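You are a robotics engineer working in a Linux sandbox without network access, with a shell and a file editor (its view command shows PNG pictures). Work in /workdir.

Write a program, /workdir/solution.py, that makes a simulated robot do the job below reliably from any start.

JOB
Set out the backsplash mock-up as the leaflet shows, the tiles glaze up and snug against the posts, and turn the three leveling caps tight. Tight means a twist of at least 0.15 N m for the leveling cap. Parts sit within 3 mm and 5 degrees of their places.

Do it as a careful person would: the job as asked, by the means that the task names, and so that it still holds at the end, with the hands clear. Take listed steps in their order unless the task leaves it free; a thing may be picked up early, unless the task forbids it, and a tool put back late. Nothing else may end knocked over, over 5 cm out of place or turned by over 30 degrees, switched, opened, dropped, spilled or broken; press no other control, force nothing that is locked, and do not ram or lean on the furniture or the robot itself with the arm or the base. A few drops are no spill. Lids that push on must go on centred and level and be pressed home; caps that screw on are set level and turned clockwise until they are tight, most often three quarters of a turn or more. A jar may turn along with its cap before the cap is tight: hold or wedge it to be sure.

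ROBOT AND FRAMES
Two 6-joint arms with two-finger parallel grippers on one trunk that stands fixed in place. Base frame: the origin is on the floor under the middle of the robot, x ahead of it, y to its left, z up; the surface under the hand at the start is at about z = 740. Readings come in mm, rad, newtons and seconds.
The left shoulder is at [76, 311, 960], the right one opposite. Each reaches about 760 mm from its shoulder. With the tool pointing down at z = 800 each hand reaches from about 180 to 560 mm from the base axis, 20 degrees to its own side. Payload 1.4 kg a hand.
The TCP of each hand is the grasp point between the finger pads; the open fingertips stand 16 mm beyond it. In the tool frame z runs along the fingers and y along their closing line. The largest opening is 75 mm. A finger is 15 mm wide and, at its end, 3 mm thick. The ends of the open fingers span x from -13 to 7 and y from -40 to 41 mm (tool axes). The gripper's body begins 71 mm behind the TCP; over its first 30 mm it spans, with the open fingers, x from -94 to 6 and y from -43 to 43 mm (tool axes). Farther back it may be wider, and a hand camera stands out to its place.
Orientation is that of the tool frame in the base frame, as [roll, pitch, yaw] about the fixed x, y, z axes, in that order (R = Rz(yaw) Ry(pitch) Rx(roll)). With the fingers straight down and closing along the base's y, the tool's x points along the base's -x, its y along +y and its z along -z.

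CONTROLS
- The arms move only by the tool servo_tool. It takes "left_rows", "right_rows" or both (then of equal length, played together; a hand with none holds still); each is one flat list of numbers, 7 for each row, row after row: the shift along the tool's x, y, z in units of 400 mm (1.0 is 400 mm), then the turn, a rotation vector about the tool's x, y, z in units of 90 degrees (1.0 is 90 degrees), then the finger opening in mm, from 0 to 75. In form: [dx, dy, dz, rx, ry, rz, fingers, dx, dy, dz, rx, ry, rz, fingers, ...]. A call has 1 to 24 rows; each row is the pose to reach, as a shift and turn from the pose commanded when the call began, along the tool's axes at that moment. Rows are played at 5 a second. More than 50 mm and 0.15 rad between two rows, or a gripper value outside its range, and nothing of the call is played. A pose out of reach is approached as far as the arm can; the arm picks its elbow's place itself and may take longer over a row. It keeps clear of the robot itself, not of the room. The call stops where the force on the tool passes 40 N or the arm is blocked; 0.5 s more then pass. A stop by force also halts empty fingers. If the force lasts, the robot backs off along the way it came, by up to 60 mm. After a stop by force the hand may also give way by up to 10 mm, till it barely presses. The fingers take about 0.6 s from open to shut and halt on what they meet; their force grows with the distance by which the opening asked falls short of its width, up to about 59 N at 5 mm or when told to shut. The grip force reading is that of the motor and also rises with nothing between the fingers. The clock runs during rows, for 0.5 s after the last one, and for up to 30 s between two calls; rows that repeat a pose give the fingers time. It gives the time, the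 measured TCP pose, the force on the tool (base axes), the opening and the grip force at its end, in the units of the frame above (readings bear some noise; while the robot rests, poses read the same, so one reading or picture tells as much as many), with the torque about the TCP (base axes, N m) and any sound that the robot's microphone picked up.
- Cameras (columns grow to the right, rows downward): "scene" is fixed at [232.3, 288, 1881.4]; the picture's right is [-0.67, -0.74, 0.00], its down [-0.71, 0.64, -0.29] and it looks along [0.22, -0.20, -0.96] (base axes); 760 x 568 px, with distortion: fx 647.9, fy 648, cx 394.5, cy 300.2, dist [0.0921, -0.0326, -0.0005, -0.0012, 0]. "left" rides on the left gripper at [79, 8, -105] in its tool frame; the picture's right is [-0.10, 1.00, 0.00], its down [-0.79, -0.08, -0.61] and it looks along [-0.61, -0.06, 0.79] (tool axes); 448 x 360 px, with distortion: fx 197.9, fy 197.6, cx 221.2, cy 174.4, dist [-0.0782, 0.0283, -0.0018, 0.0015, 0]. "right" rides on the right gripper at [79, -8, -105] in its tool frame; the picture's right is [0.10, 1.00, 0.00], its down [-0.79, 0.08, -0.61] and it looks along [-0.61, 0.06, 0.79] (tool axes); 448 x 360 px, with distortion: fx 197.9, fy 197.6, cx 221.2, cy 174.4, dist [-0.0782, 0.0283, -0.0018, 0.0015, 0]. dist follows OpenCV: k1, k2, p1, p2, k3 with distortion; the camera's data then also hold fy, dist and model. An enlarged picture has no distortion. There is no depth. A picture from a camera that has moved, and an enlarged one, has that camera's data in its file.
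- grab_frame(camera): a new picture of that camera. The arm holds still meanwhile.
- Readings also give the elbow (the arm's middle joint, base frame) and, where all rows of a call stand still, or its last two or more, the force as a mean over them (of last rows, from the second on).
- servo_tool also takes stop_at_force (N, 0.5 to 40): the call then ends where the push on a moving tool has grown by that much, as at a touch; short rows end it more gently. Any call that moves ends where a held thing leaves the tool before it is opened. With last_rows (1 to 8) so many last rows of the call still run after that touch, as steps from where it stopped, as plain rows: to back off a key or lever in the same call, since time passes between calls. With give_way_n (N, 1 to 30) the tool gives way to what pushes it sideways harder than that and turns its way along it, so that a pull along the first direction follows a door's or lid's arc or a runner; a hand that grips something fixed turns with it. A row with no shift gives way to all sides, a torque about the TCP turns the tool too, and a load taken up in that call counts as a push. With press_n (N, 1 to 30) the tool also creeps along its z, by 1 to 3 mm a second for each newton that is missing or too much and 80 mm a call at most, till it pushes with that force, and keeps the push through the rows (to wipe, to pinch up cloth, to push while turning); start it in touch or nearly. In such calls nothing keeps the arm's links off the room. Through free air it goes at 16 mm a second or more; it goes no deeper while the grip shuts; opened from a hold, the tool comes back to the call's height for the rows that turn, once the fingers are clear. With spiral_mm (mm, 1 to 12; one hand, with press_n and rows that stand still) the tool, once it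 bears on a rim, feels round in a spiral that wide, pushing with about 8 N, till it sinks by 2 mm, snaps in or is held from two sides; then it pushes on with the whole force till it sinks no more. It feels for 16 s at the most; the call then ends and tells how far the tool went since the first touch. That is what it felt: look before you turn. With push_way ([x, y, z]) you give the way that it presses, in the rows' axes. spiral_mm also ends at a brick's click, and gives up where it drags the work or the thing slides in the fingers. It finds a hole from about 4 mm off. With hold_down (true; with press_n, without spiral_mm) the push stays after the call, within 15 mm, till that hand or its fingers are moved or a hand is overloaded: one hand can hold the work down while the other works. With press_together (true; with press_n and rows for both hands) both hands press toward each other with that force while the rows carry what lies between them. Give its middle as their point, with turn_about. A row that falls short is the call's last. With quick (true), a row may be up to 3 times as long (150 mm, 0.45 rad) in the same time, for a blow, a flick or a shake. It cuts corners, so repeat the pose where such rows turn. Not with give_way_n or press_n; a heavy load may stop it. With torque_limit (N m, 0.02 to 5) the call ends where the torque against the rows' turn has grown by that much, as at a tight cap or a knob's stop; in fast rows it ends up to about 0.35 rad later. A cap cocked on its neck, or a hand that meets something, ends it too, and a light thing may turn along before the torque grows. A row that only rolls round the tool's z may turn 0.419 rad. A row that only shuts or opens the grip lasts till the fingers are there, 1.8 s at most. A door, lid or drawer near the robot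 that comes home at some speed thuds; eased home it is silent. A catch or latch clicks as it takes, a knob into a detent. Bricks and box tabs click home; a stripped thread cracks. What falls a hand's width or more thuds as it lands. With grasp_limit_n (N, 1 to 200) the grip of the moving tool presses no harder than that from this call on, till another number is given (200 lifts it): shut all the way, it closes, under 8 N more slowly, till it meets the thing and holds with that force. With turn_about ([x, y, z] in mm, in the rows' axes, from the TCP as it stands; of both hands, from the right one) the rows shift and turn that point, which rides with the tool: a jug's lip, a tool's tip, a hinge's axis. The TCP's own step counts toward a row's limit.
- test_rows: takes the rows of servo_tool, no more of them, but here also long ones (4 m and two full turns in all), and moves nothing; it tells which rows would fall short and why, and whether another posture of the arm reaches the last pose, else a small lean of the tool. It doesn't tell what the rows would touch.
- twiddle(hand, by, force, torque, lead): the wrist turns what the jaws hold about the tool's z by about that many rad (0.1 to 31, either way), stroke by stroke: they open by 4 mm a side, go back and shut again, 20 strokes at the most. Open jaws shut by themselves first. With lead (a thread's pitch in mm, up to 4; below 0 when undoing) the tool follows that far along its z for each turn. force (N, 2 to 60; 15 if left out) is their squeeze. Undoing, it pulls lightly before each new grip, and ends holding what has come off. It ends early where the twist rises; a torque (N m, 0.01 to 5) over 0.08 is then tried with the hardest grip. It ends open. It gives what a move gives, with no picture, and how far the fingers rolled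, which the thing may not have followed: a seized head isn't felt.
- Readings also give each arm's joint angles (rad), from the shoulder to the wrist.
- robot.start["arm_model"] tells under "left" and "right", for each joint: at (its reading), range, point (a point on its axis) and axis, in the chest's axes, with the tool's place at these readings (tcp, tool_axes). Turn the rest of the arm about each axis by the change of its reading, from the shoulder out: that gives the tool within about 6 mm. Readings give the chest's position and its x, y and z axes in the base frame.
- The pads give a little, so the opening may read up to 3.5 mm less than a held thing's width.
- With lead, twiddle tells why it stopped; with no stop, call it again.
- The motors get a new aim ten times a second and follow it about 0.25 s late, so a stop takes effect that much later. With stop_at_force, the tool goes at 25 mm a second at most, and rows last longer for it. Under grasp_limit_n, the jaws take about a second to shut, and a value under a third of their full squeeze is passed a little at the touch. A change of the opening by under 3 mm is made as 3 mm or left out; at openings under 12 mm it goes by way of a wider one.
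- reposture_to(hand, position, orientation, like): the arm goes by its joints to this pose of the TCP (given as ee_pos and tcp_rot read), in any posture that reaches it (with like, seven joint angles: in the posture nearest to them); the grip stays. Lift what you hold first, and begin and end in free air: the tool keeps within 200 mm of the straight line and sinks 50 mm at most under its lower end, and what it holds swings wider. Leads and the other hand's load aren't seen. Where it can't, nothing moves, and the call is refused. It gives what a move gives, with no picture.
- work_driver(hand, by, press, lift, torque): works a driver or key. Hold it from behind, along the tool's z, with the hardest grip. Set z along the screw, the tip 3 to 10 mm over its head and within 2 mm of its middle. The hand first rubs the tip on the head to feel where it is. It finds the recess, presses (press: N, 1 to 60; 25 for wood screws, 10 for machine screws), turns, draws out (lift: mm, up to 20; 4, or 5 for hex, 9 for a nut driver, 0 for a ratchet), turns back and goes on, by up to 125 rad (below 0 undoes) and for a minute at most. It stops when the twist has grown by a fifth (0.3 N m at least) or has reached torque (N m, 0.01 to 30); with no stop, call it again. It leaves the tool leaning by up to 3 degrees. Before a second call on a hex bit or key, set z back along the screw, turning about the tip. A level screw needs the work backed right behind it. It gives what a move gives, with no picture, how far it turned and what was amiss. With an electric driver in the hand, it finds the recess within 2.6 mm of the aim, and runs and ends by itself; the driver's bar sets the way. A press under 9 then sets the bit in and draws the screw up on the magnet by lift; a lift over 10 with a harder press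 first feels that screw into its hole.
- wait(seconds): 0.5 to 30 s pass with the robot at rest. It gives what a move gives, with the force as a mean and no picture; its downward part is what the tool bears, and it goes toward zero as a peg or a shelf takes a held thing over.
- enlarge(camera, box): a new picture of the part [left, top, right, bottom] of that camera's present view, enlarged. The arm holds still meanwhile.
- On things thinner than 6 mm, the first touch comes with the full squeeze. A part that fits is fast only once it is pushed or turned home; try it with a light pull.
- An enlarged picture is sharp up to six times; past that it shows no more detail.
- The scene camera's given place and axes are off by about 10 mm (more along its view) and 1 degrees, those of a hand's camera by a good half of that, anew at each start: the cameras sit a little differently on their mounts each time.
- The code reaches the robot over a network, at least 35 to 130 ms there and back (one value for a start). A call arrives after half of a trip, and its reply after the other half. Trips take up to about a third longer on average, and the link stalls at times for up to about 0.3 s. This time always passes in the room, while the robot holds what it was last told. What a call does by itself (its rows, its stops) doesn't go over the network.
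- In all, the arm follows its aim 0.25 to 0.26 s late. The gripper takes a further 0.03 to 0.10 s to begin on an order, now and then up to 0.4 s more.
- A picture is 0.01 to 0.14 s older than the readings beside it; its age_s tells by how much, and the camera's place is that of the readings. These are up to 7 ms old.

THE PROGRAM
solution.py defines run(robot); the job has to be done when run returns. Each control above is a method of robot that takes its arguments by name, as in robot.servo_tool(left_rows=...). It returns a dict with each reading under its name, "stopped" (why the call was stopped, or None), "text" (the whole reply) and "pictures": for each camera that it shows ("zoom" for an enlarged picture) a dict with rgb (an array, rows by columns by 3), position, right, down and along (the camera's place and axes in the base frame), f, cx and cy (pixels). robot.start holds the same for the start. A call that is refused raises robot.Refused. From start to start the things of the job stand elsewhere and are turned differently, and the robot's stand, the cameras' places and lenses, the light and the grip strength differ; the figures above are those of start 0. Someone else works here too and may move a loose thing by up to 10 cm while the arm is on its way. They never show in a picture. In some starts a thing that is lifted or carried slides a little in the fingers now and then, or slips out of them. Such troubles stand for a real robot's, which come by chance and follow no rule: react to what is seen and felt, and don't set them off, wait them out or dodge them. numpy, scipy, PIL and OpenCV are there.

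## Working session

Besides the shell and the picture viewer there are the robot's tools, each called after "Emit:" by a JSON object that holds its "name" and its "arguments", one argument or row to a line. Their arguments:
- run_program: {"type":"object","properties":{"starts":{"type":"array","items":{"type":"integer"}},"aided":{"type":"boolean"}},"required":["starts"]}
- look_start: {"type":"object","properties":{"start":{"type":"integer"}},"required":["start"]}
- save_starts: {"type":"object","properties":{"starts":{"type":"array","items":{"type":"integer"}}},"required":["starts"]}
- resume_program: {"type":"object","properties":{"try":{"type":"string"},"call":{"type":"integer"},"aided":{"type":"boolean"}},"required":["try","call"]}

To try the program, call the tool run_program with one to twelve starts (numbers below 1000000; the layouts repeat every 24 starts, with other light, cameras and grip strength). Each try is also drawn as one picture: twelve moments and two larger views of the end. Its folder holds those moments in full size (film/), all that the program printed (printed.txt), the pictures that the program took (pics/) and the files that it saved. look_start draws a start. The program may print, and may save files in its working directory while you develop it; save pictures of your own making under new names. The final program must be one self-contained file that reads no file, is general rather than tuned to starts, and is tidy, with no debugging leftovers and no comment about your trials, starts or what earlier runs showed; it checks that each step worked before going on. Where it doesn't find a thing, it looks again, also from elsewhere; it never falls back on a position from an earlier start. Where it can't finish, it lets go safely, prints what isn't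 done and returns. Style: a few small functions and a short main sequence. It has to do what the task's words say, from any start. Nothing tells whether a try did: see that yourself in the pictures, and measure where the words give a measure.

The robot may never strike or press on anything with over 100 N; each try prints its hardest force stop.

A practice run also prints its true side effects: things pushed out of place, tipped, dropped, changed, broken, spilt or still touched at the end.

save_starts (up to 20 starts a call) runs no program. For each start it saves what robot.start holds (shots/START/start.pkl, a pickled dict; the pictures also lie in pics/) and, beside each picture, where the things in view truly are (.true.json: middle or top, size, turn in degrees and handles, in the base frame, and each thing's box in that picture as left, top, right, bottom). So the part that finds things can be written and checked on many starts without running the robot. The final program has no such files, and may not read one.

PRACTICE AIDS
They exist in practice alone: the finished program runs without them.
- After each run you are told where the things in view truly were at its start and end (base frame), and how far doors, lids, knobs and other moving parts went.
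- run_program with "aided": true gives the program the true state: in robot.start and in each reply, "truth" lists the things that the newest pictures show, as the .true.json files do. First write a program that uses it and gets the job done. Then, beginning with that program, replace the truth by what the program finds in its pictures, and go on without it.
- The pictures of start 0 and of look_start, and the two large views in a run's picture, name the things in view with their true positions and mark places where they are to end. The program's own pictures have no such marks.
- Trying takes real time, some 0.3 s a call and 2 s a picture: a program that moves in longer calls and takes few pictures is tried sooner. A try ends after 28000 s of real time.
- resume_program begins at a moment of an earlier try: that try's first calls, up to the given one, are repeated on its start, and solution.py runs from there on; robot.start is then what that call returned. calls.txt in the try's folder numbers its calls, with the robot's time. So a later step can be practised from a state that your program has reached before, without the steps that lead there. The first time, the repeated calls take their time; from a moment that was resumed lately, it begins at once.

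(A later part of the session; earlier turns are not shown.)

```bash
cd /workdir/dev; python3 build.py dbg.py full.py; cat src/10_geo.py src/20_shapes.py src/30_arm.py
```

```text
"""Sets out the backsplash mock-up: two rows of tiles, spacers, edge trim and three leveling caps.

Lengths are in mm, poses are 4x4 matrices.  The hand cameras find the parts by colour and measure
them by fitting their edges.  Every such fit also refines a model of each arm's errors, so that
moves can be planned in the true frame of the table.
"""
from collections import namedtuple

import cv2
import numpy as np
from numpy.linalg import inv, norm
from scipy.ndimage import gaussian_filter1d, maximum_filter1d, minimum_filter
from scipy.spatial import ConvexHull
from scipy.spatial.transform import Rotation

DEG = np.pi / 180
X, Y, Z = 0, 1, 2
UP = np.array([0.0, 0.0, 1.0])


class Trouble(Exception):
    """A step did not work out."""


# ---------------------------------------------------------------- poses (all work on stacks)

def shift(x=0.0, y=0.0, z=0.0):
    place = np.stack(np.broadcast_arrays(x, y, z), -1)
    pose = np.tile(np.eye(4), place.shape[:-1] + (1, 1))
    pose[..., :3, 3] = place
    return pose


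def turn(axis, angle):
    i, j = (axis + 1) % 3, (axis + 2) % 3
    pose = np.tile(np.eye(4), np.shape(angle) + (1, 1))
    pose[..., i, i] = pose[..., j, j] = np.cos(angle)
    pose[..., j, i], pose[..., i, j] = np.sin(angle), -np.sin(angle)
    return pose


def to_pose(step):
    """The pose of a shift and a rotation vector."""
    step = np.array(step, float)
    pose = shift(step[..., 0], step[..., 1], step[..., 2])
    pose[..., :3, :3] = Rotation.from_rotvec(step[..., 3:].reshape(-1, 3)).as_matrix().reshape(pose[..., :3, :3].shape)
    return pose


def to_step(pose):
    spin = Rotation.from_matrix(pose[..., :3, :3].reshape(-1, 3, 3)).as_rotvec()
    return np.concatenate([pose[..., :3, 3], spin.reshape(pose.shape[:-2] + (3,))], -1)


def carry(pose, points):
    """Points given in the frame `pose`, in the outer frame."""
    return np.asarray(points, float) @ np.swapaxes(pose[..., :3, :3], -1, -2) + pose[..., None, :3, 3]


def yaw_of(pose):
    return np.arctan2(pose[..., 1, 0], pose[..., 0, 0])


def flat(pose, z):
    """The level pose at height z that is nearest to `pose`."""
    return shift(pose[..., 0, 3], pose[..., 1, 3], z) @ turn(Z, yaw_of(pose))


def straight(start, end):
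    """Poses along the straight way from start to end."""
    step = to_step(inv(start) @ end)
    count = int(norm(step[:3]) / 10 + norm(step[3:]) / 0.1) + 2
    return start @ to_pose(np.arange(1, count + 1)[:, None] / count * step)


def grid(*axes):
    return [values.ravel() for values in np.meshgrid(*axes, indexing='ij')]


DOWN = turn(Y, np.pi)


# ---------------------------------------------------------------- shapes

class Solid:
    """A convex body with its faces and edges."""

    def __init__(self, corners):
        self.corners = np.array(corners, float)
        hull = ConvexHull(self.corners)
        self.faces = np.unique(hull.equations.round(6), axis=0)
        edges = []
        for i, (triangle, neighbours) in enumerate(zip(hull.simplices, hull.neighbors)):
            for k, j in enumerate(neighbours):
                normals = hull.equations[[i, j], :3]
                if i < j and normals[0] @ normals[1] < 0.9999:
                    edges.append(np.vstack([self.corners[np.delete(triangle, k)], normals]))
        self.edges = np.array(edges)

    def depth(self, points):
        """How far inside the points lie; negative outside."""
        return -(points @ self.faces[:, :3].T + self.faces[:, 3]).max(-1)

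    def hides(self, points, eye, margin):
        """Whether the solid, grown by the margin, is in the way from each point to the eye."""
        start = points @ self.faces[:, :3].T + self.faces[:, 3] - margin
        rate = (eye - points) @ self.faces[:, :3].T + 1e-9
        cross = -start / rate
        return np.where(rate < 0, cross, 0).max(1).clip(0) < np.where(rate > 0, cross, 1).min(1)


def box(x, y, z):
    return Solid(np.transpose(grid(x, y, z)))


def lathe(rings, x=0.0, y=0.0, sides=16):
    """A round body from (radius, height) pairs."""
    angles = np.arange(sides) * 2 * np.pi / sides
    return Solid([(x + r * np.cos(a), y + r * np.sin(a), z) for r, z in rings for a in angles])


TABLE, BOARD_TOP, TILE_THICK = 740.0, 764.0, 10.0
POSTS, PINS, PIN_Y = (-104.0, 0.0, 104.0), (-165.0, 165.0), -60.0
POST_HEIGHT, PIN_HEIGHT, BLADE = 34.0, 10.0, 8.3

# The board's origin is the middle of its top; that of a part is the middle of its underside.
SHAPES = {
    'board': [box((-185, 185), (-80, 80), (-24, 0))]
    + [box((x - 11, x + 11), (-1.8, 1.8), (0, 9)) for x in POSTS]
    + [box((x - 1.8, x + 1.8), (1.8, 12), (0, 9)) for x in POSTS]
    + [lathe([(3.8, 12), (3.8, 32), (2.5, POST_HEIGHT)], x, sides=12) for x in POSTS]
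    + [lathe([(3, 0), (3, 8.5), (1.8, PIN_HEIGHT)], x, PIN_Y, sides=12) for x in PINS],
    'teal tile': [box((-50, 50), (-25, 25), (0, TILE_THICK))],
    'cream tile': [box((-50, 50), (-25, 25), (0, TILE_THICK))],
    'half tile': [box((-24, 24), (-25, 25), (0, TILE_THICK))],
    'trim': [box((-174, 174), (-7, 7), (0, 11))],
    'spacer': [box((-8.7, 8.7), (-1.3, 1.3), (0, BLADE)), box((-9.8, 9.8), (-9.8, 9.8), (BLADE, 10.5)),
               box((-8.2, 8.2), (-5.6, 5.6), (10.5, 24.6))],
    'cap': [lathe([(18.2, 0), (18.2, 2.8), (13.5, 11)], sides=24),
            lathe([(14.2, 11), (13.8, 24), (12.9, 32.5), (11.7, 35)], sides=24)],
    'block': [box((-50, 50), (-23, 23), (0, 20)), box((-12, 12), (-45, 45), (0, 7))],
}
NARROWEST = {'teal tile': 40, 'cream tile': 40, 'half tile': 38, 'trim': 7, 'spacer': 6, 'cap': 16}
WEIGHTS = {'teal tile': 1.1, 'cream tile': 1.1, 'half tile': 0.53, 'trim': 0.6, 'spacer': 0.0, 'cap': 0.1}
PRINTED_LINES = np.array([[(-172, 0, 0), (172, 0, 0)], [(-172, 52, 0), (172, 52, 0)],
                          [(-154, -46, 0), (-154, 66, 0)], [(154, -46, 0), (154, 66, 0)]], float)

# A finger's cross-sections: tool z, tool x of the back edge, thickness.  Its front edge is at x = 7.
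FINGER = np.array([(16, -5, 2.5), (-11, -33, 7.0), (-40, -64, 16.0), (-58, -105, 23.0), (-70, -105, 23.0)])
FRONT, TIP, TAPER = 7.0, 16.0, 1 / 6
FINGER_EDGES = np.array([(x, y, z) for z, back, thick in np.linspace(FINGER[0], FINGER[1], 28)
                         for x in (back, FRONT) for y in (-thick, thick)])
HAND_BODY = [box((-96, 7), (-48, 48), (-92, -66)), box((-95, -15), (-30, 30), (-150, -92))]
CAMERA_BODY = box((70, 103), (-22, 22), (-138, -105))
HAND_CORNERS = np.vstack([solid.corners for solid in HAND_BODY + [CAMERA_BODY]])


def finger_solids(opening):
    return [Solid([(x, side * (opening / 2 + y), z) for z, back, thick in FINGER[i:i + 2]
                   for x in (back, FRONT) for y in (0, thick)])
            for side in (-1, 1) for i in range(len(FINGER) - 1)]


def hand_points(opening):
    """Points on the outside of the hand, in the tool frame."""
    points = [solid.corners + 4 * np.sign(solid.corners - solid.corners.mean(0)) for solid in HAND_BODY + [CAMERA_BODY]]
    points += [(corners[:, None] + corners[None]).reshape(-1, 3) / 2 for corners in points]
    for z in (16, 12, 7, 1, -6, -14, -24, -34, -46, -58):
        back, thick = (np.interp(-z, -FINGER[:, 0], column) for column in FINGER[:, 1:].T)
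        across = np.linspace(back, FRONT, int((FRONT - back) / (6 if z > -20 else 14)) + 2)
        sides = np.outer((-1, 1), opening / 2 + np.array([0, thick])).ravel()
        points.append(np.transpose(grid(across, sides, [z])))
    return np.unique(np.vstack(points), axis=0)


class Thing:
    """A thing on the table, where it was last seen."""

    def __init__(self, kind, pose, solids=None):
        self.kind, self.pose, self.solids = kind, pose, solids or SHAPES[kind]
        self.corners = np.vstack([solid.corners for solid in self.solids])
        self.slot, self.measured = None, False

    @property
    def place(self):
        return self.pose[:3, 3]

    @property
    def points(self):
        """Its corners, and more points along its length."""
        shares = np.linspace(-1, 1, int(self.corners[:, 0].max() / 10) + 1)[1:-1]
        return np.vstack([self.corners] + [self.corners * (share, 1, 1) for share in shares])


class Relief:
    """The height of the table and of the things on it, millimetre by millimetre."""

    ORIGIN, SIZE = np.array([100, -800]), np.array([800, 1600])

    def __init__(self, things):
        heights = np.full(self.SIZE[::-1], TABLE, np.float32)
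        for corners in sorted((carry(thing.pose, solid.corners) for thing in things for solid in thing.solids),
                              key=lambda corners: corners[:, 2].max()):
            hull = cv2.convexHull(np.int32((corners[:, :2] - self.ORIGIN).round()))
            cv2.fillConvexPoly(heights, hull, float(corners[:, 2].max()))
        self.grown = {0: heights}

    def clearance(self, points, margin):
        """How far each set of points lies above all that is within the margin of it, sideways."""
        if margin not in self.grown:
            shape = cv2.MORPH_ELLIPSE if margin < 12 else cv2.MORPH_RECT
            self.grown[margin] = cv2.dilate(self.grown[0], cv2.getStructuringElement(shape, (2 * margin + 1,) * 2))
        cells = np.clip(points[..., :2] - self.ORIGIN + 0.5, 0, self.SIZE - 1).astype(int)
        return (points[..., 2] - self.grown[margin][cells[..., 1], cells[..., 0]]).min(-1)


# ---------------------------------------------------------------- the arms

LINKS = [shift(), shift(x=20), shift(z=264), shift(245, 0, 60), shift(x=74), shift()]
AXES = (Z, Y, Y, Y, Z, X)
FLANGE = shift(166.2, 0, -44) @ turn(Y, 90 * DEG)
LOWEST = np.array([-2.4, -0.5, -1.15, -1.49, -1.49, -2.01])
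HIGHEST = np.array([2.4, 1.9, 1.35, 1.49, 1.49, 2.01])
STIFF_ELBOW = -0.7
FRICTION = np.array([0.27, 0.47, 0.58, 0.47, 0.48, 0.48]) * DEG
FRICTION_PER_LOAD = np.array([0, 0.052, 0, 0, 0, 0]) * DEG
PAYLOAD_SHARE = np.array([0, 0.2, 0.2, 1, 1, 1])
NIMBLENESS = np.array([0, 0, 0, 0.6, 2, 2]) * DEG
PLAY = 0.125 * DEG
STIFFNESS = np.array([80, 80, 80, 10, 10, 10])
MASSES = [(1, 1.0, (0, 0, 132)), (2, 1.0, (122, 0, 30)), (3, 0.5, (74, 0, 0)), (5, 1.0, (56, 0, -4))]

# An arm's errors: joint offsets, sag per N m, backlash, the stand's pose and the camera's mount.
OFFSET, SAG, BACKLASH, STAND, MOUNT = (slice(i, i + 6) for i in range(0, 30, 6))
USUAL_ERRORS = np.concatenate([np.zeros(6), np.array([0, 0.05, 0.1, 0.5, 0.5, 0.3]) * DEG,
                               np.array([0.15, 0.03, 0, 0, 0.1, 0.055]) * DEG, np.zeros(12)])
ERROR_SPREAD = np.concatenate([np.array([2, 1, 1, 3, 2, 3]) * DEG, np.array([1e-3, 0.1, 0.15, 0.4, 0.4, 0.3]) * DEG,
                               np.array([0.06, 0.03, 0.03, 0.04, 0.06, 0.05]) * DEG,
                               [3, 3, 3, DEG, DEG, 0.01 * DEG], [7, 7, 7, 0.7 * DEG, 0.7 * DEG, 0.7 * DEG]])


def link_poses(q):
    poses = [np.eye(4)]
    for i, (link, axis) in enumerate(zip(LINKS, AXES)):
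        poses.append(poses[-1] @ link @ turn(axis, q[..., i]))
    return poses[1:]


def gravity_torques(q):
    links = link_poses(q)
    torques = np.zeros(q.shape)
    for link, mass, centre in MASSES:
        for i in range(link + 1):
            lever = carry(links[link], [centre])[..., 0, :] - links[i][..., :3, 3]
            torques[..., i] += (np.cross(lever, (0, 0, -9.81e-3 * mass)) * links[i][..., :3, AXES[i]]).sum(-1)
    return torques


def jacobian(q, point=(0, 0, 12)):
    """For each joint, how fast a point of the tool frame shifts and the tool turns."""
    links = np.array(link_poses(q))
    axes = links[range(6), :3, AXES]
    return np.hstack([np.cross(axes, carry(links[-1] @ FLANGE, [point]) - links[:, :3, 3]), axes])


def count_rows(path):
    """How many rows the steps between joint positions take at full pace."""
    poses = link_poses(path)[-1] @ FLANGE
    steps = to_step(inv(poses[:-1]) @ poses[1:])
    return np.maximum(norm(steps[:, :3], axis=1) / 30, norm(steps[:, 3:], axis=1) / 0.095)


def senses(sense, path):
    """Where each joint stands within its backlash, from -1 to 1, after each step of a path."""
    found = []
    for step in np.diff(path, axis=0):
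        sense = np.clip(sense + step / PLAY, -1, 1)
        found.append(sense)
    return np.array(found)


def joints_for(pose):
    """Inverse kinematics in the arm's own frame; a pose out of reach gives a straight elbow."""
    wrist = pose @ inv(FLANGE)
    swing = np.arctan2(wrist[..., 1, 3], wrist[..., 0, 3])
    wrist = turn(Z, -swing) @ wrist
    pitch = np.arctan2(-wrist[..., 2, 0], wrist[..., 0, 0])
    out, up = wrist[..., 0, 3] - 20 - 74 * np.cos(pitch), wrist[..., 2, 3] + 74 * np.sin(pitch)
    upper, fore = 264, np.hypot(245, 60)
    bend = np.arccos(np.clip((out ** 2 + up ** 2 - upper ** 2 - fore ** 2) / (2 * upper * fore), -1, 1))
    shoulder = np.arctan2(out, up) - np.arctan2(fore * np.sin(bend), upper + fore * np.cos(bend))
    elbow = bend - np.arctan2(245, 60)
    return np.stack([swing, shoulder, elbow, pitch - shoulder - elbow, np.arcsin(wrist[..., 1, 0].clip(-1, 1)),
                     np.arctan2(-wrist[..., 1, 2], wrist[..., 1, 1])], -1)


def slack(q):
    """How far the joints are from their limits."""
    return np.minimum(q - LOWEST, HIGHEST - q).min(-1)


def body_gap(tools):
    """How far the hand stays from the robot's own stand."""
    points = carry(tools, HAND_CORNERS)
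    return np.max([points[..., 0] - 175, np.abs(points[..., 1]) - 540, points[..., 2] - 1020], 0).min(-1)


class Arm:
    """One arm: its readings, the model of its errors, and its moves."""

    def __init__(self, robot, side):
        self.robot, self.side = robot, side
        self.outward = 1 if side == 'left' else -1
        self.base = shift(60, 300 * self.outward, 960)
        self.lens = turn(Z, 5.6 * DEG * self.outward) @ shift(79.6, 0, -105) @ turn(Z, 90 * DEG) @ turn(X, -37.75 * DEG)
        self.parked = np.array([0.9 * self.outward, -0.2, 0.23, 1.3, 0, 0])
        self.errors = USUAL_ERRORS.copy()
        self.sense = np.zeros(6)
        self.opening = 75.0
        self.held = self.grasp = self.q = None
        self.read(robot.start)
        self.aim = self.q

    def read(self, reply):
        pose = shift(*reply[self.side + '_ee_pos'])
        pose[:3, :3] = Rotation.from_euler('xyz', reply[self.side + '_tcp_rot']).as_matrix()
        q = joints_for(inv(self.base) @ pose)
        self.q, self.sense = q, senses(self.sense, [q if self.q is None else self.q, q])[0]
        self.width = reply[self.side + '_width']
        self.reply = reply

    def true_pose(self, q, sense=0.0, errors=None):
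        """Where the tool really is when the joints read q and last moved in the given sense."""
        errors = self.errors if errors is None else errors
        bent = q + errors[..., OFFSET] + errors[..., SAG] * gravity_torques(q) - errors[..., BACKLASH] * sense
        return self.base @ to_pose(errors[..., STAND]) @ link_poses(bent)[-1] @ FLANGE

    @property
    def pose(self):
        return self.true_pose(self.q, self.sense)

    @property
    def is_parked(self):
        return np.abs(self.q - self.parked).max() < 0.1

    @property
    def camera(self):
        """The camera's true pose in the tool frame."""
        return self.lens @ to_pose(self.errors[MOUNT])

    def joints(self, pose):
        """The readings, backlash aside, at which the tool is truly at `pose`."""
        bent = joints_for(inv(self.base @ to_pose(self.errors[STAND])) @ pose)
        return bent - self.errors[OFFSET] - self.errors[SAG] * gravity_torques(bent)

    def play(self, aims, opening=None, **options):
        """Sends joint aims as rows; tells whether they were played to the end."""
        self.opening = self.opening if opening is None else opening
        aims = np.vstack([self.aim, np.clip(aims, LOWEST - 0.03, HIGHEST + 0.03)])
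        aims = np.vstack([np.linspace(start, end, int(rows / 1.5) + 2)[1:] for start, end, rows in zip(aims, aims[1:], count_rows(aims))])
        for first in range(0, len(aims), 24):
            poses = link_poses(np.vstack([self.aim, aims[first:first + 24]]))[-1] @ FLANGE
            steps = to_step(inv(poses[0]) @ poses[1:]) / np.repeat([400, np.pi / 2], 3)
            rows = np.column_stack([steps, np.full(len(steps), self.opening)])
            self.read(self.robot.servo_tool(**{self.side + '_rows': rows.ravel().tolist()}, **options))
            done = not self.reply['stopped'] and 'out of reach' not in self.reply['text']
            self.aim = aims[first:first + 24][-1] if done else self.q
            self.check_hold()
            if not done:
                return False
        return True

    def check_hold(self):
        thing = self.held
        if thing and (self.width < NARROWEST[thing.kind] or 'left the tool' in str(self.reply['stopped'])):
            thing.pose, thing.slot, thing.measured, self.held = flat(self.pose @ self.grasp, TABLE), None, False, None
            raise Trouble('the %s is not in the fingers' % thing.kind)

    def lead(self, q, heading=0, force=(0, 0, 0)):
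        """How far the aims must be ahead of the joints to move them, bear the load and exert a force."""
        torques = jacobian(q)[:, :len(force)] @ force
        if self.held:
            torques += PAYLOAD_SHARE * jacobian(q, self.grasp[:3, 3])[:, Z] * WEIGHTS[self.held.kind]
        return heading * (FRICTION + FRICTION_PER_LOAD * np.abs(gravity_torques(q))) + torques / 1000 / STIFFNESS

    def follow(self, path, opening=None, pace=1.0, force=(0, 0, 0), relax=True, **options):
        """Moves through joint positions; tells whether nothing stopped it."""
        sense, backlash = self.sense, self.errors[BACKLASH]
        path = np.vstack([self.q - backlash * sense, path])
        rows = count_rows(path) / pace * (1 + 8 * np.maximum(STIFF_ELBOW - path[1:, 2], 0) * min(pace, 1))
        time = np.append(0, np.cumsum(rows + 1e-9))
        ticks = np.linspace(0, time[-1], int(time[-1]) + 2)
        path = np.column_stack([np.interp(ticks, time, joint) for joint in path.T])
        headings = senses(0, 1.5 * path)
        path += backlash * np.vstack([sense, senses(sense, 2 * path)])
        aims = [q + self.lead(q, heading, force) for q, heading in zip(path[1:], headings)]
        run_up = np.linspace(self.aim, aims[0], int(count_rows(np.array([self.aim, aims[0]]))[0] / max(pace * 1.3, 0.45)) + 2)
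        aims = [*run_up[1:-1], *aims, aims[-1], aims[-1]] + [path[-1] + self.lead(path[-1], 0, force)] * relax
        done = self.play(np.array(aims), opening, **options)
        if path[:, 2].min() < STIFF_ELBOW - 0.15:
            self.read(self.robot.wait(seconds=1.2))
        if done:
            self.sense = senses(sense, path + np.linspace(0, self.q - path[-1], len(path)))[-1]
        return done

    def glide(self, *poses, pace=0.3, **options):
        """Moves the tool along straight lines through the poses."""
        starts = (self.pose,) + poses
        return self.follow(np.vstack([self.joints(straight(*ends)) for ends in zip(starts, poses)]), pace=pace, **options)

    def settle_at(self, pose):
        """Glides down to a pose in free air; if it comes to rest too far off, it rises and allows for that."""
        aim = pose
        for leeway in (1, 1.3, 1.6, 2):
            self.glide(aim)
            miss = (self.pose - pose)[:3, 3]
            if np.all(np.abs(miss) < leeway * np.array([3.5, 3.5, 1.8])):
                return
            aim = shift(*-0.7 * miss.clip(-6, (6, 6, 3))) @ aim
            self.glide(shift(z=16) @ aim)
        raise Trouble('the %s hand does not come to rest where it should' % self.side)

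    def steer(self, pose, within, frame=np.eye(4)):
        """Aims a dip at a pose, within x, y and degrees in a level frame, by short pushes of the wrist joints."""
        extra = np.zeros((2, 6))
        rest = np.clip(self.aim, *(self.q + self.lead(self.q, side) for side in (-0.5, 0.5)))
        for _ in range(10):
            rates = jacobian(self.q, (0, 0, 0))
            weights = np.zeros((3, 6))
            weights[:2, :3] = frame[:3, :2].T @ (np.eye(3) - np.outer(rates[1, :3] / rates[1, Z], UP))
            weights[2, 5] = 1 / DEG
            weights /= np.array(within)[:, None]
            miss = weights @ np.append((pose - self.pose)[:3, 3], to_step(pose @ inv(self.pose))[3:])
            if np.abs(miss).max() < 1:
                return
            rates = weights @ rates.T * NIMBLENESS
            need = NIMBLENESS * np.linalg.solve(rates.T @ rates + np.eye(6), rates.T @ miss)
            need /= max(1, np.abs(need).max() / (2.5 * DEG))
            need[np.abs(need) < min(0.08 * DEG, 0.5 * np.abs(need).max())] = 0
            heading, goal = np.sign(need), self.q + need
            side = (np.int32(heading > 0), range(6))
            rest = np.where(heading, goal + self.lead(goal), rest)
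            push = rest + self.lead(goal, heading) - self.lead(goal) + heading * extra[side]
            self.play(np.array([push, push, rest]))
            extra[side] += np.clip(0.8 * heading * (goal - self.q), -0.2 * DEG, 0.25 * DEG)

    def dip(self, height):
        """Lowers the tool to a height, or till it bears on something, by the shoulder alone, which keeps it best on its course."""
        shoulder = np.eye(6)[1]
        start = self.aim + shoulder * (self.q + self.lead(self.q, 1) - self.aim)
        for share in (0.6, 1, 1.4):
            depth = share * (self.pose[Z, 3] - height)
            if depth > 0.7 * share:
                end = start + shoulder * depth / -jacobian(self.q)[1, Z]
                self.play(np.vstack([np.linspace(start, end, int(depth / 2) + 2), end]))
                start = self.aim
        self.play(np.array([self.aim + shoulder * (self.q + self.lead(self.q) - self.aim)]))

    def grip(self, opening, **options):
        self.play(self.aim[None], opening, **options)
```

```bash
cd /workdir/dev; cat src/60_plan.py
```

```text
# ---------------------------------------------------------------- planning

class Slot:
    """Where a part belongs on the board, the offsets (x, y, yaw) through which it slides there, and the force that seats it."""

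    def __init__(self, kind, x, y, z=0.0, yaw=0, way=((0, 0, 0),), press=(0, 0, 0)):
        self.kind, self.seat, self.press = kind, shift(x, y, z) @ turn(Z, yaw * DEG), press
        self.way = [shift(x + dx, y + dy) @ turn(Z, spin * DEG) @ shift(-x, -y) for dx, dy, spin in way]

    def __str__(self):
        return 'the %s at (%.0f, %.0f) on the board' % (self.kind, *self.seat[:2, 3])


# A full tile barely fits between two posts, so it enters corner first and is swung in along the middle post.
CORNER_FIRST = np.array([(6, 13, 4), (6, 6.5, 4), (-10, 6, 4), (-10, 0, 2), (-6, -1.5, 0)])
DIAGONAL = np.array([(5, 5, 0), (-1, -1, 0)])
BETWEEN_POSTS = [Slot('teal tile', 52 * side, 26.8, way=CORNER_FIRST * (side, 1, side), press=(0, -3, 0)) for side in (-1, 1)]
FAR_ROW = BETWEEN_POSTS + [Slot('half tile', 129.8 * side, 26.8, way=DIAGONAL * (side, 1, 1), press=(-2.5 * side, -2, 0))
                           for side in (-1, 1)]
NEAR_ROW = [Slot('teal tile' if side else 'cream tile', 104.6 * side, -26.8, way=[(3 * side, -20, 0)]) for side in (0, -1, 1)]
SPACERS = [Slot('spacer', 52.3 * side, -30, 1.7, yaw=90) for side in (-1, 1)]
TRIM = Slot('trim', 0, PIN_Y)
CAPS = [Slot('cap', x, 0, TILE_THICK) for x in sorted(POSTS, key=abs)]
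SLOTS = FAR_ROW + NEAR_ROW + SPACERS + [TRIM] + CAPS
HOVER, PUSH_GAP, PUSH_HEIGHT = 45.0, 8.0, 2.5
PITCH, THREAD, FIRST_TURN, TIGHT = 3.0, 12.0, turn(Z, -60 * DEG), 0.15

# How each part is taken: the hand's turns and its shifts along the part, pairs of a sideways tilt and
# the height of the fingertips over the part's underside, and the openings for taking it and letting it go.
Grip = namedtuple('Grip', 'spins shifts stances wide narrow')
FULL_TILE = Grip((0, 180), (-30, -15, 0, 15, 30), [(0, 2.5)], 69, 61)
GRIPS = {
    'teal tile': FULL_TILE,
    'cream tile': FULL_TILE,
    'half tile': Grip((0, 90, 180, 270), (-12, -6, 0, 6, 12), [(0, 2.5)], 69, 60),
    'trim': Grip((0, 180), range(-80, 81, 20), [(0, 5.0), (12, 1.0), (-12, 1.0)], 32, 23),
    'spacer': Grip(np.add.outer((0, 180), (-24, -12, 0, 12, 24, 80, 90, 100)).ravel(), (0,), [(0, 13.0), (0, 17.0)], 32, 27),
    'cap': Grip(range(0, 360, 15), (0,), [(0, 15.0)], 46, 38),
}
PINCH = shift(z=11)


def grasps(kind, leans=range(-30, 56, 5), shifts=None):
    """Tool poses in the part's frame, and what each of them costs."""
    grip = GRIPS[kind]
    spin, along, lean, stance = grid(grip.spins, shifts or grip.shifts, leans, range(len(grip.stances)))
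    roll, height = np.array(grip.stances)[stance].T
    tools = turn(Z, spin * DEG) @ shift(along) @ turn(X, roll * DEG) @ turn(Y, -lean * DEG) @ DOWN @ inv(PINCH)
    tips = np.transpose(grid([FINGER[0, 1], FRONT], (-grip.wide / 2, grip.wide / 2), [TIP]))
    cost = np.abs(lean - 5) / 60 + np.abs(along) / 45 + (stance > 0)
    if kind == 'spacer':
        cost += np.abs(np.sin(spin * DEG)) + 3 * np.abs(np.sin(2 * spin * DEG))
    return shift(z=height - carry(tools, tips)[..., 2].min(-1)) @ tools, cost


def squared(kind, tools):
    """The grasps as they are once the fingers have shut and turned the part flush with their faces."""
    closing = tools[..., :3, Y]
    flush = closing * (1, 1, 0) if kind == 'cap' else closing.round()
    swing = np.arcsin(np.cross(closing, flush / norm(flush, axis=-1, keepdims=True)))
    middle = (tools @ PINCH)[..., :3, 3]
    return to_pose(np.concatenate([middle, swing], -1)) @ shift(*-middle.T) @ tools


def strain(arm, tools):
    """What it costs the arm to take up the poses: more near the limits of its joints, endless beyond."""
    q = arm.joints(tools)
    room = slack(q)
    cost = 3 * np.maximum(0.3 - room, 0) + 3 * np.maximum(STIFF_ELBOW + 0.2 - q[..., 2], 0)
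    return np.where((room > 0.05) & (body_gap(tools) > 8) & (slack(arm.joints(shift(z=HOVER) @ tools)) > 0.02), cost, np.inf)


def effort(relief, arm, tools, opening):
    """The strain of the poses, and more where the hand comes near something."""
    cost = strain(arm, tools)
    fine = np.isfinite(cost)
    points = carry(tools[fine], hand_points(opening))
    cost[fine] += np.where(relief.clearance(points, 2) > -0.5, 0.6 * (relief.clearance(points, 7) < -0.5), np.inf)
    return cost


def symmetries(kind):
    return turn(Z, np.arange(0, 360, 15 if kind == 'cap' else 180) * DEG)


def seatings(slot):
    """The poses, in the board's frame, in which a part can be brought to its slot, and their costs."""
    spins = symmetries(slot.kind)
    tilt, spin = grid((0, 5, 10, 15) if slot in FAR_ROW else (0,), range(len(spins)))
    return slot.seat @ shift(y=-25) @ turn(X, tilt * DEG) @ shift(y=25) @ spins[spin], tilt / 6


def placing_costs(relief, arm, board, slot, tools):
    """The cost of each seating with each of the grasps."""
    seats, cost = seatings(slot)
    seats = shift(z=6 * (slot is TRIM) + 11 * (slot in CAPS)) @ seats
    stages = [slot.way[0] @ seats] + [seats] * (slot in FAR_ROW) + [seats @ FIRST_TURN] * (slot in CAPS)
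    return cost[:, None] + np.max([effort(relief, arm, (board.pose @ stage)[:, None] @ tools, GRIPS[slot.kind].narrow)
                                   for stage in stages], 0)


def crowding(relief, top, thing, poses):
    """How near the thing comes to others in each pose on the table: 0 with room for the hand, endless with none."""
    points = carry(poses, thing.points)
    points[..., 2] = TABLE + 4
    fine = (relief.clearance(points, 1) > 0) & (top.depth(points).min(1) > 20) & (points[..., 0].min(1) > 235)
    return np.where(fine, 2 * (relief.clearance(points, 12) < 0) + (relief.clearance(points, 28) < 0), np.inf)


def free_spots(relief, top, thing):
    """Poses on the table at which the thing can be put down for a new grasp."""
    x, y, yaw = grid(np.arange(290, 600, 40), np.arange(-480, 481, 40), np.arange(0, 180, 180 if thing.kind == 'cap' else 20))
    spots = shift(x, y, TABLE) @ turn(Z, yaw * DEG)
    return spots[crowding(relief, top, thing, spots) == 0]


Plan = namedtuple('Plan', 'cost thing arm grasp spot')


def plan_move(bench, thing, slot):
    """The best way to take the thing: to its slot, or to a spot from which it can go there."""
    tools, cost = grasps(thing.kind)
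    held, wide, relief = squared(thing.kind, tools), GRIPS[thing.kind].wide, Relief(bench.all_but(thing))
    slanted = np.where(np.abs((thing.pose @ tools)[:, Z, Y]) > 0.35, np.inf, 0)
    taking = [cost + slanted + effort(relief, arm, thing.pose @ tools, wide) for arm in bench.arms]
    placing = [placing_costs(relief, arm, bench.board, slot, held).min(0) for arm in bench.arms]
    plans = [Plan((take + place).min(), thing, arm, tools[(take + place).argmin()], None)
             for arm, take, place in zip(bench.arms, taking, placing)]
    if min(plan.cost for plan in plans) > 2.5 + np.min(taking) + np.min(cost + placing):
        spots = free_spots(relief, bench.top, thing)
        totals = sum(np.min([via(arm, spots, poses, costs) for arm, costs in zip(bench.arms, both)], 0)
                     for poses, both in ((held, taking), (tools, cost + placing)))
        for i in np.argsort(totals)[:min(12, np.isfinite(totals).sum())]:
            leaving, retaking = (np.array([effort(relief, arm, spots[i] @ poses, wide) for arm in bench.arms]) for poses in (held, tools))
            number, best = np.unravel_index((taking + leaving).argmin(), leaving.shape)
            total = 2 + (taking + leaving).min() + (retaking + cost + placing).min()
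            plans.append(Plan(total, thing, bench.arms[number], tools[best], spots[i]))
    if thing.kind in TOPPLED and thing.pose[Z, Z] < 0.9 and min(plan.cost for plan in plans) == np.inf:
        return plan_righting(bench, thing)
    return min(plans, key=lambda plan: plan.cost)


def via(arm, spots, tools, costs):
    """For each spot, the least cost of a grasp that also works there."""
    best = np.argsort(costs)[:min(24, np.isfinite(costs).sum())]
    if len(best) == 0 or len(spots) == 0:
        return np.full(len(spots), np.inf)
    return (strain(arm, spots[:, None] @ tools[best]) + costs[best]).min(1)


def plan_righting(bench, thing):
    """The best way to pinch a fallen part and put it down so far tipped up that it rights itself, or else better aligned for that."""
    relief, wide, top = Relief(bench.all_but(thing)), GRIPS[thing.kind].wide, thing.pose[:3, Z]
    waist, stable = (20, 35) if thing.kind == 'cap' else (10, 50 if abs(thing.pose[Z, Y]) > 0.5 else 18)
    part = inv(shift(*thing.place + waist * top) @ turn(Z, np.arctan2(top[Y], top[X]))) @ thing.pose
    side, skew, lean, rise = grid((0, 180), (0, -20, 20), range(-35, 56, 10), (1, 4))
    tools = inv(part) @ shift(z=rise) @ turn(Z, (side + skew) * DEG) @ turn(Y, -lean * DEG) @ DOWN @ inv(PINCH)
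    places = np.unique(free_spots(relief, bench.top, thing)[:, :2, 3], axis=0)
    tilt, plans = np.arccos(top[Z]) / DEG, []
    for arm in bench.arms:
        taking = np.abs(skew) / 10 + rise / 6 + effort(relief, arm, thing.pose @ tools, wide)
        near = places[np.argsort(norm(places - arm.base[:2, 3] - (370, 0), axis=1))[:8]]
        place, yaw, left = grid(range(len(near)), range(0, 360, 30), [*range(stable, 0, -10), tilt])
        spots = resting_on(TABLE, thing, shift(*near[place].T) @ turn(Z, yaw * DEG) @ turn(Y, (left - tilt) * DEG) @ part)
        outcome = np.where(left > stable, 12, 4 + left / stable) + np.cos(yaw * DEG)
        for i in np.argsort(taking)[:min(40, np.isfinite(taking).sum())]:
            total = taking[i] + outcome + effort(relief, arm, shift(z=2) @ spots @ squared(thing.kind, tools[i]), wide)
            plans.append(Plan(total.min(), thing, arm, tools[i], spots[total.argmin()]))
    return min(plans, key=lambda plan: plan.cost, default=Plan(np.inf, thing, None, None, None))


def fingertip_poses(arm, point):
    """Tool poses with the lowest corner of the shut fingers at a point, and their costs.

    The rubber of the fingertips only bears up to a lean of 45 degrees.
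    """
    away = point - arm.base[:3, 3]
    lean, spin = grid(np.arange(-10, 45, 6), np.arange(-108, 109, 18))
    tools = turn(Z, np.arctan2(away[1], away[0])) @ turn(Y, -lean * DEG) @ turn(Z, spin * DEG) @ DOWN
    tips = carry(tools, FINGER_EDGES[:4])
    weights = np.exp(-2 * tips[..., 2:])
    lowest = (tips * weights).sum(1) / weights.sum(1)
    lowest[:, 2] = tips[..., 2].min(1)
    return shift(*(point - lowest).T) @ tools, np.abs(lean) / 40 + np.abs(spin) / 400


def distances_to_go(bench, relief, thing, cell):
    """For a grid of shifts of the thing, the cost of dragging it on to where it is easy to take."""
    steps = np.arange(-25, 26) * cell
    poses = shift(*grid(steps, steps)) @ thing.pose
    toll = 1 + crowding(relief, bench.top, thing, poses)
    to_go = np.full(len(poses), np.inf)
    tools, cost = grasps(thing.kind, leans=(-5, 10, 25), shifts=(0,))
    to_go[toll < 5] = 6 * np.min([cost + effort(relief, arm, poses[toll < 5, None] @ tools, GRIPS[thing.kind].wide)
                                  for arm in bench.arms], (0, 2))
    to_go += 2 * toll
    to_go, toll = to_go.reshape(len(steps), -1), toll.reshape(len(steps), -1)
    for _ in steps:
        to_go = np.minimum(to_go, minimum_filter(to_go, 3) + toll)
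    return np.minimum(to_go, minimum_filter(to_go, 3) + 4)


def plan_drag(bench, thing, cell=20):
    """The best straight pull, with a fingertip on its top, for a thing that cannot be taken where it lies."""
    relief = Relief(bench.all_but(thing))
    angles = yaw_of(thing.pose) + np.arange(24) * 15 * DEG
    ways = np.column_stack([np.cos(angles), np.sin(angles)])
    shifts = ways[:, None] * cell * np.arange(1, 21)[:, None]
    moves = shift(shifts[..., 0], shifts[..., 1])
    toll = 1 + crowding(relief, bench.top, thing, moves.reshape(-1, 4, 4) @ thing.pose).reshape(moves.shape[:2])
    left = distances_to_go(bench, relief, thing, cell)[tuple(np.moveaxis(np.int32((shifts / cell).round()) + 25, -1, 0))]
    route = (0.7 * toll.cumsum(1) + left) / 4
    size, best = thing.corners.max(0), Plan(np.inf, thing, None, None, None)
    spots = {(x * (size[0] - inset), y * max(size[1] - inset, 0), inset)
             for inset in (12, 7) for x in (-1, -0.5, 0, 0.5, 1) for y in (-1, 0, 1)}
    for x, y, inset in spots:
        point = carry(thing.pose, [(x, y, size[2])])[0]
        lever = (point - thing.place)[:2]
        skew = (np.abs(ways @ (lever[1], -lever[0])) + np.maximum(-ways @ lever, 0)) / (20 + size[0] / 3) + (12 - inset) / 3
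        for arm in bench.arms:
            tools, cost = fingertip_poses(arm, point)
            cost = cost + effort(relief, arm, tools, 0)
            for i in np.argsort(cost)[:min(3, np.isfinite(cost).sum())]:
                total = np.where(np.isfinite(route), 0.0, np.inf)
                total[total == 0] = effort(relief, arm, moves[total == 0] @ tools[i], 0)
                total = cost[i] + np.maximum.accumulate(total, 1) + route + skew[:, None]
                if total.min() < best.cost:
                    best = Plan(total.min(), thing, arm, inv(thing.pose) @ tools[i], moves.reshape(-1, 4, 4)[total.argmin()] @ thing.pose)
    return best


def plan_slide(bench, tile, way):
    """The plan to slide a tile that lies on the board, with a fingertip on its middle."""
    relief, move, plans = Relief(bench.all_but(tile)), shift(*bench.board.pose[:3, :3] @ way), []
    for arm in bench.arms:
        tools, cost = fingertip_poses(arm, tile.place + TILE_THICK * UP)
        cost = cost + np.maximum(effort(relief, arm, tools, 0), effort(relief, arm, move @ tools, 0))
        plans.append(Plan(cost.min() + arm.is_parked, tile, arm, inv(tile.pose) @ tools[cost.argmin()], move @ tile.pose))
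    return min(plans, key=lambda plan: plan.cost)


def plan_push(bench, tile, way):
    """The plan to stand the shut fingers behind a tile on the board, so that they push it that way as they open."""
    relief, plans = Relief(bench.all_but(tile)), []
    frame = tile.slot.seat @ turn(Z, np.arctan2(-way[X], way[Y]))
    aside, ahead = (inv(bench.board.pose @ frame) @ tile.pose)[:2, 3]
    spin, lean, roll = grid((0, 180), range(-30, 46, 5), (0, 6, 12, 18))
    stroke = PUSH_GAP - ahead
    tools, sinking = turn(Z, spin * DEG) @ turn(Y, -lean * DEG) @ DOWN, stroke * np.sin(roll * DEG)
    tools = turn(X, -roll * DEG) @ turn(Z, TAPER * tools[:, X, Z]) @ tools
    tools = shift(z=PUSH_HEIGHT + sinking - carry(tools, FINGER_EDGES)[..., Z].min(1)) @ tools
    edges = carry(tools, FINGER_EDGES)
    low, high = (extreme(edges, axis=1, initial=start, where=edges[..., Z:] < TILE_THICK) for extreme, start in ((np.min, 99), (np.max, -99)))
    behind = ahead - tile.corners.max(0) @ np.abs(way) - PUSH_GAP
    tools = frame @ shift((aside - low[:, X] - high[:, X]) / 2, behind - high[:, Y]) @ tools
    for arm in bench.arms:
        cost = np.max([effort(relief, arm, bench.board.pose @ tools, opening) for opening in (0, 2 * stroke)], 0)
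        cost += np.where(sinking < 4.5, np.abs(lean) / 12 + roll / 8, np.inf)
        plans.append(Plan(cost.min() + arm.is_parked / 2, tile, arm, tools[cost.argmin()], None))
    return min(plans, key=lambda plan: plan.cost)


def plan_turning(bench, cap):
    """The arm and its tool poses, in the frame of the cap's seat, for the longest clockwise stroke."""
    relief, plans = Relief(bench.all_but(cap)), []
    for lean in range(0, 46, 5):
        tools = turn(Z, -np.arange(72) * 10 * DEG) @ grasps('cap', leans=(lean,))[0][0]
        for arm in bench.arms:
            cost = np.max([effort(relief, arm, bench.board.pose @ cap.slot.seat @ shift(z=z) @ tools, GRIPS['cap'].wide)
                           for z in (0, 12)], 0)
            for first, count in zip(*grid(range(36), range(4, 17))):
                total = cost[first:first + count].max() + lean / 50 + 12 / count + arm.is_parked / 3
                plans.append(Plan(total, cap, arm, tools[first:first + count], None))
    return min(plans, key=lambda plan: plan.cost)
```

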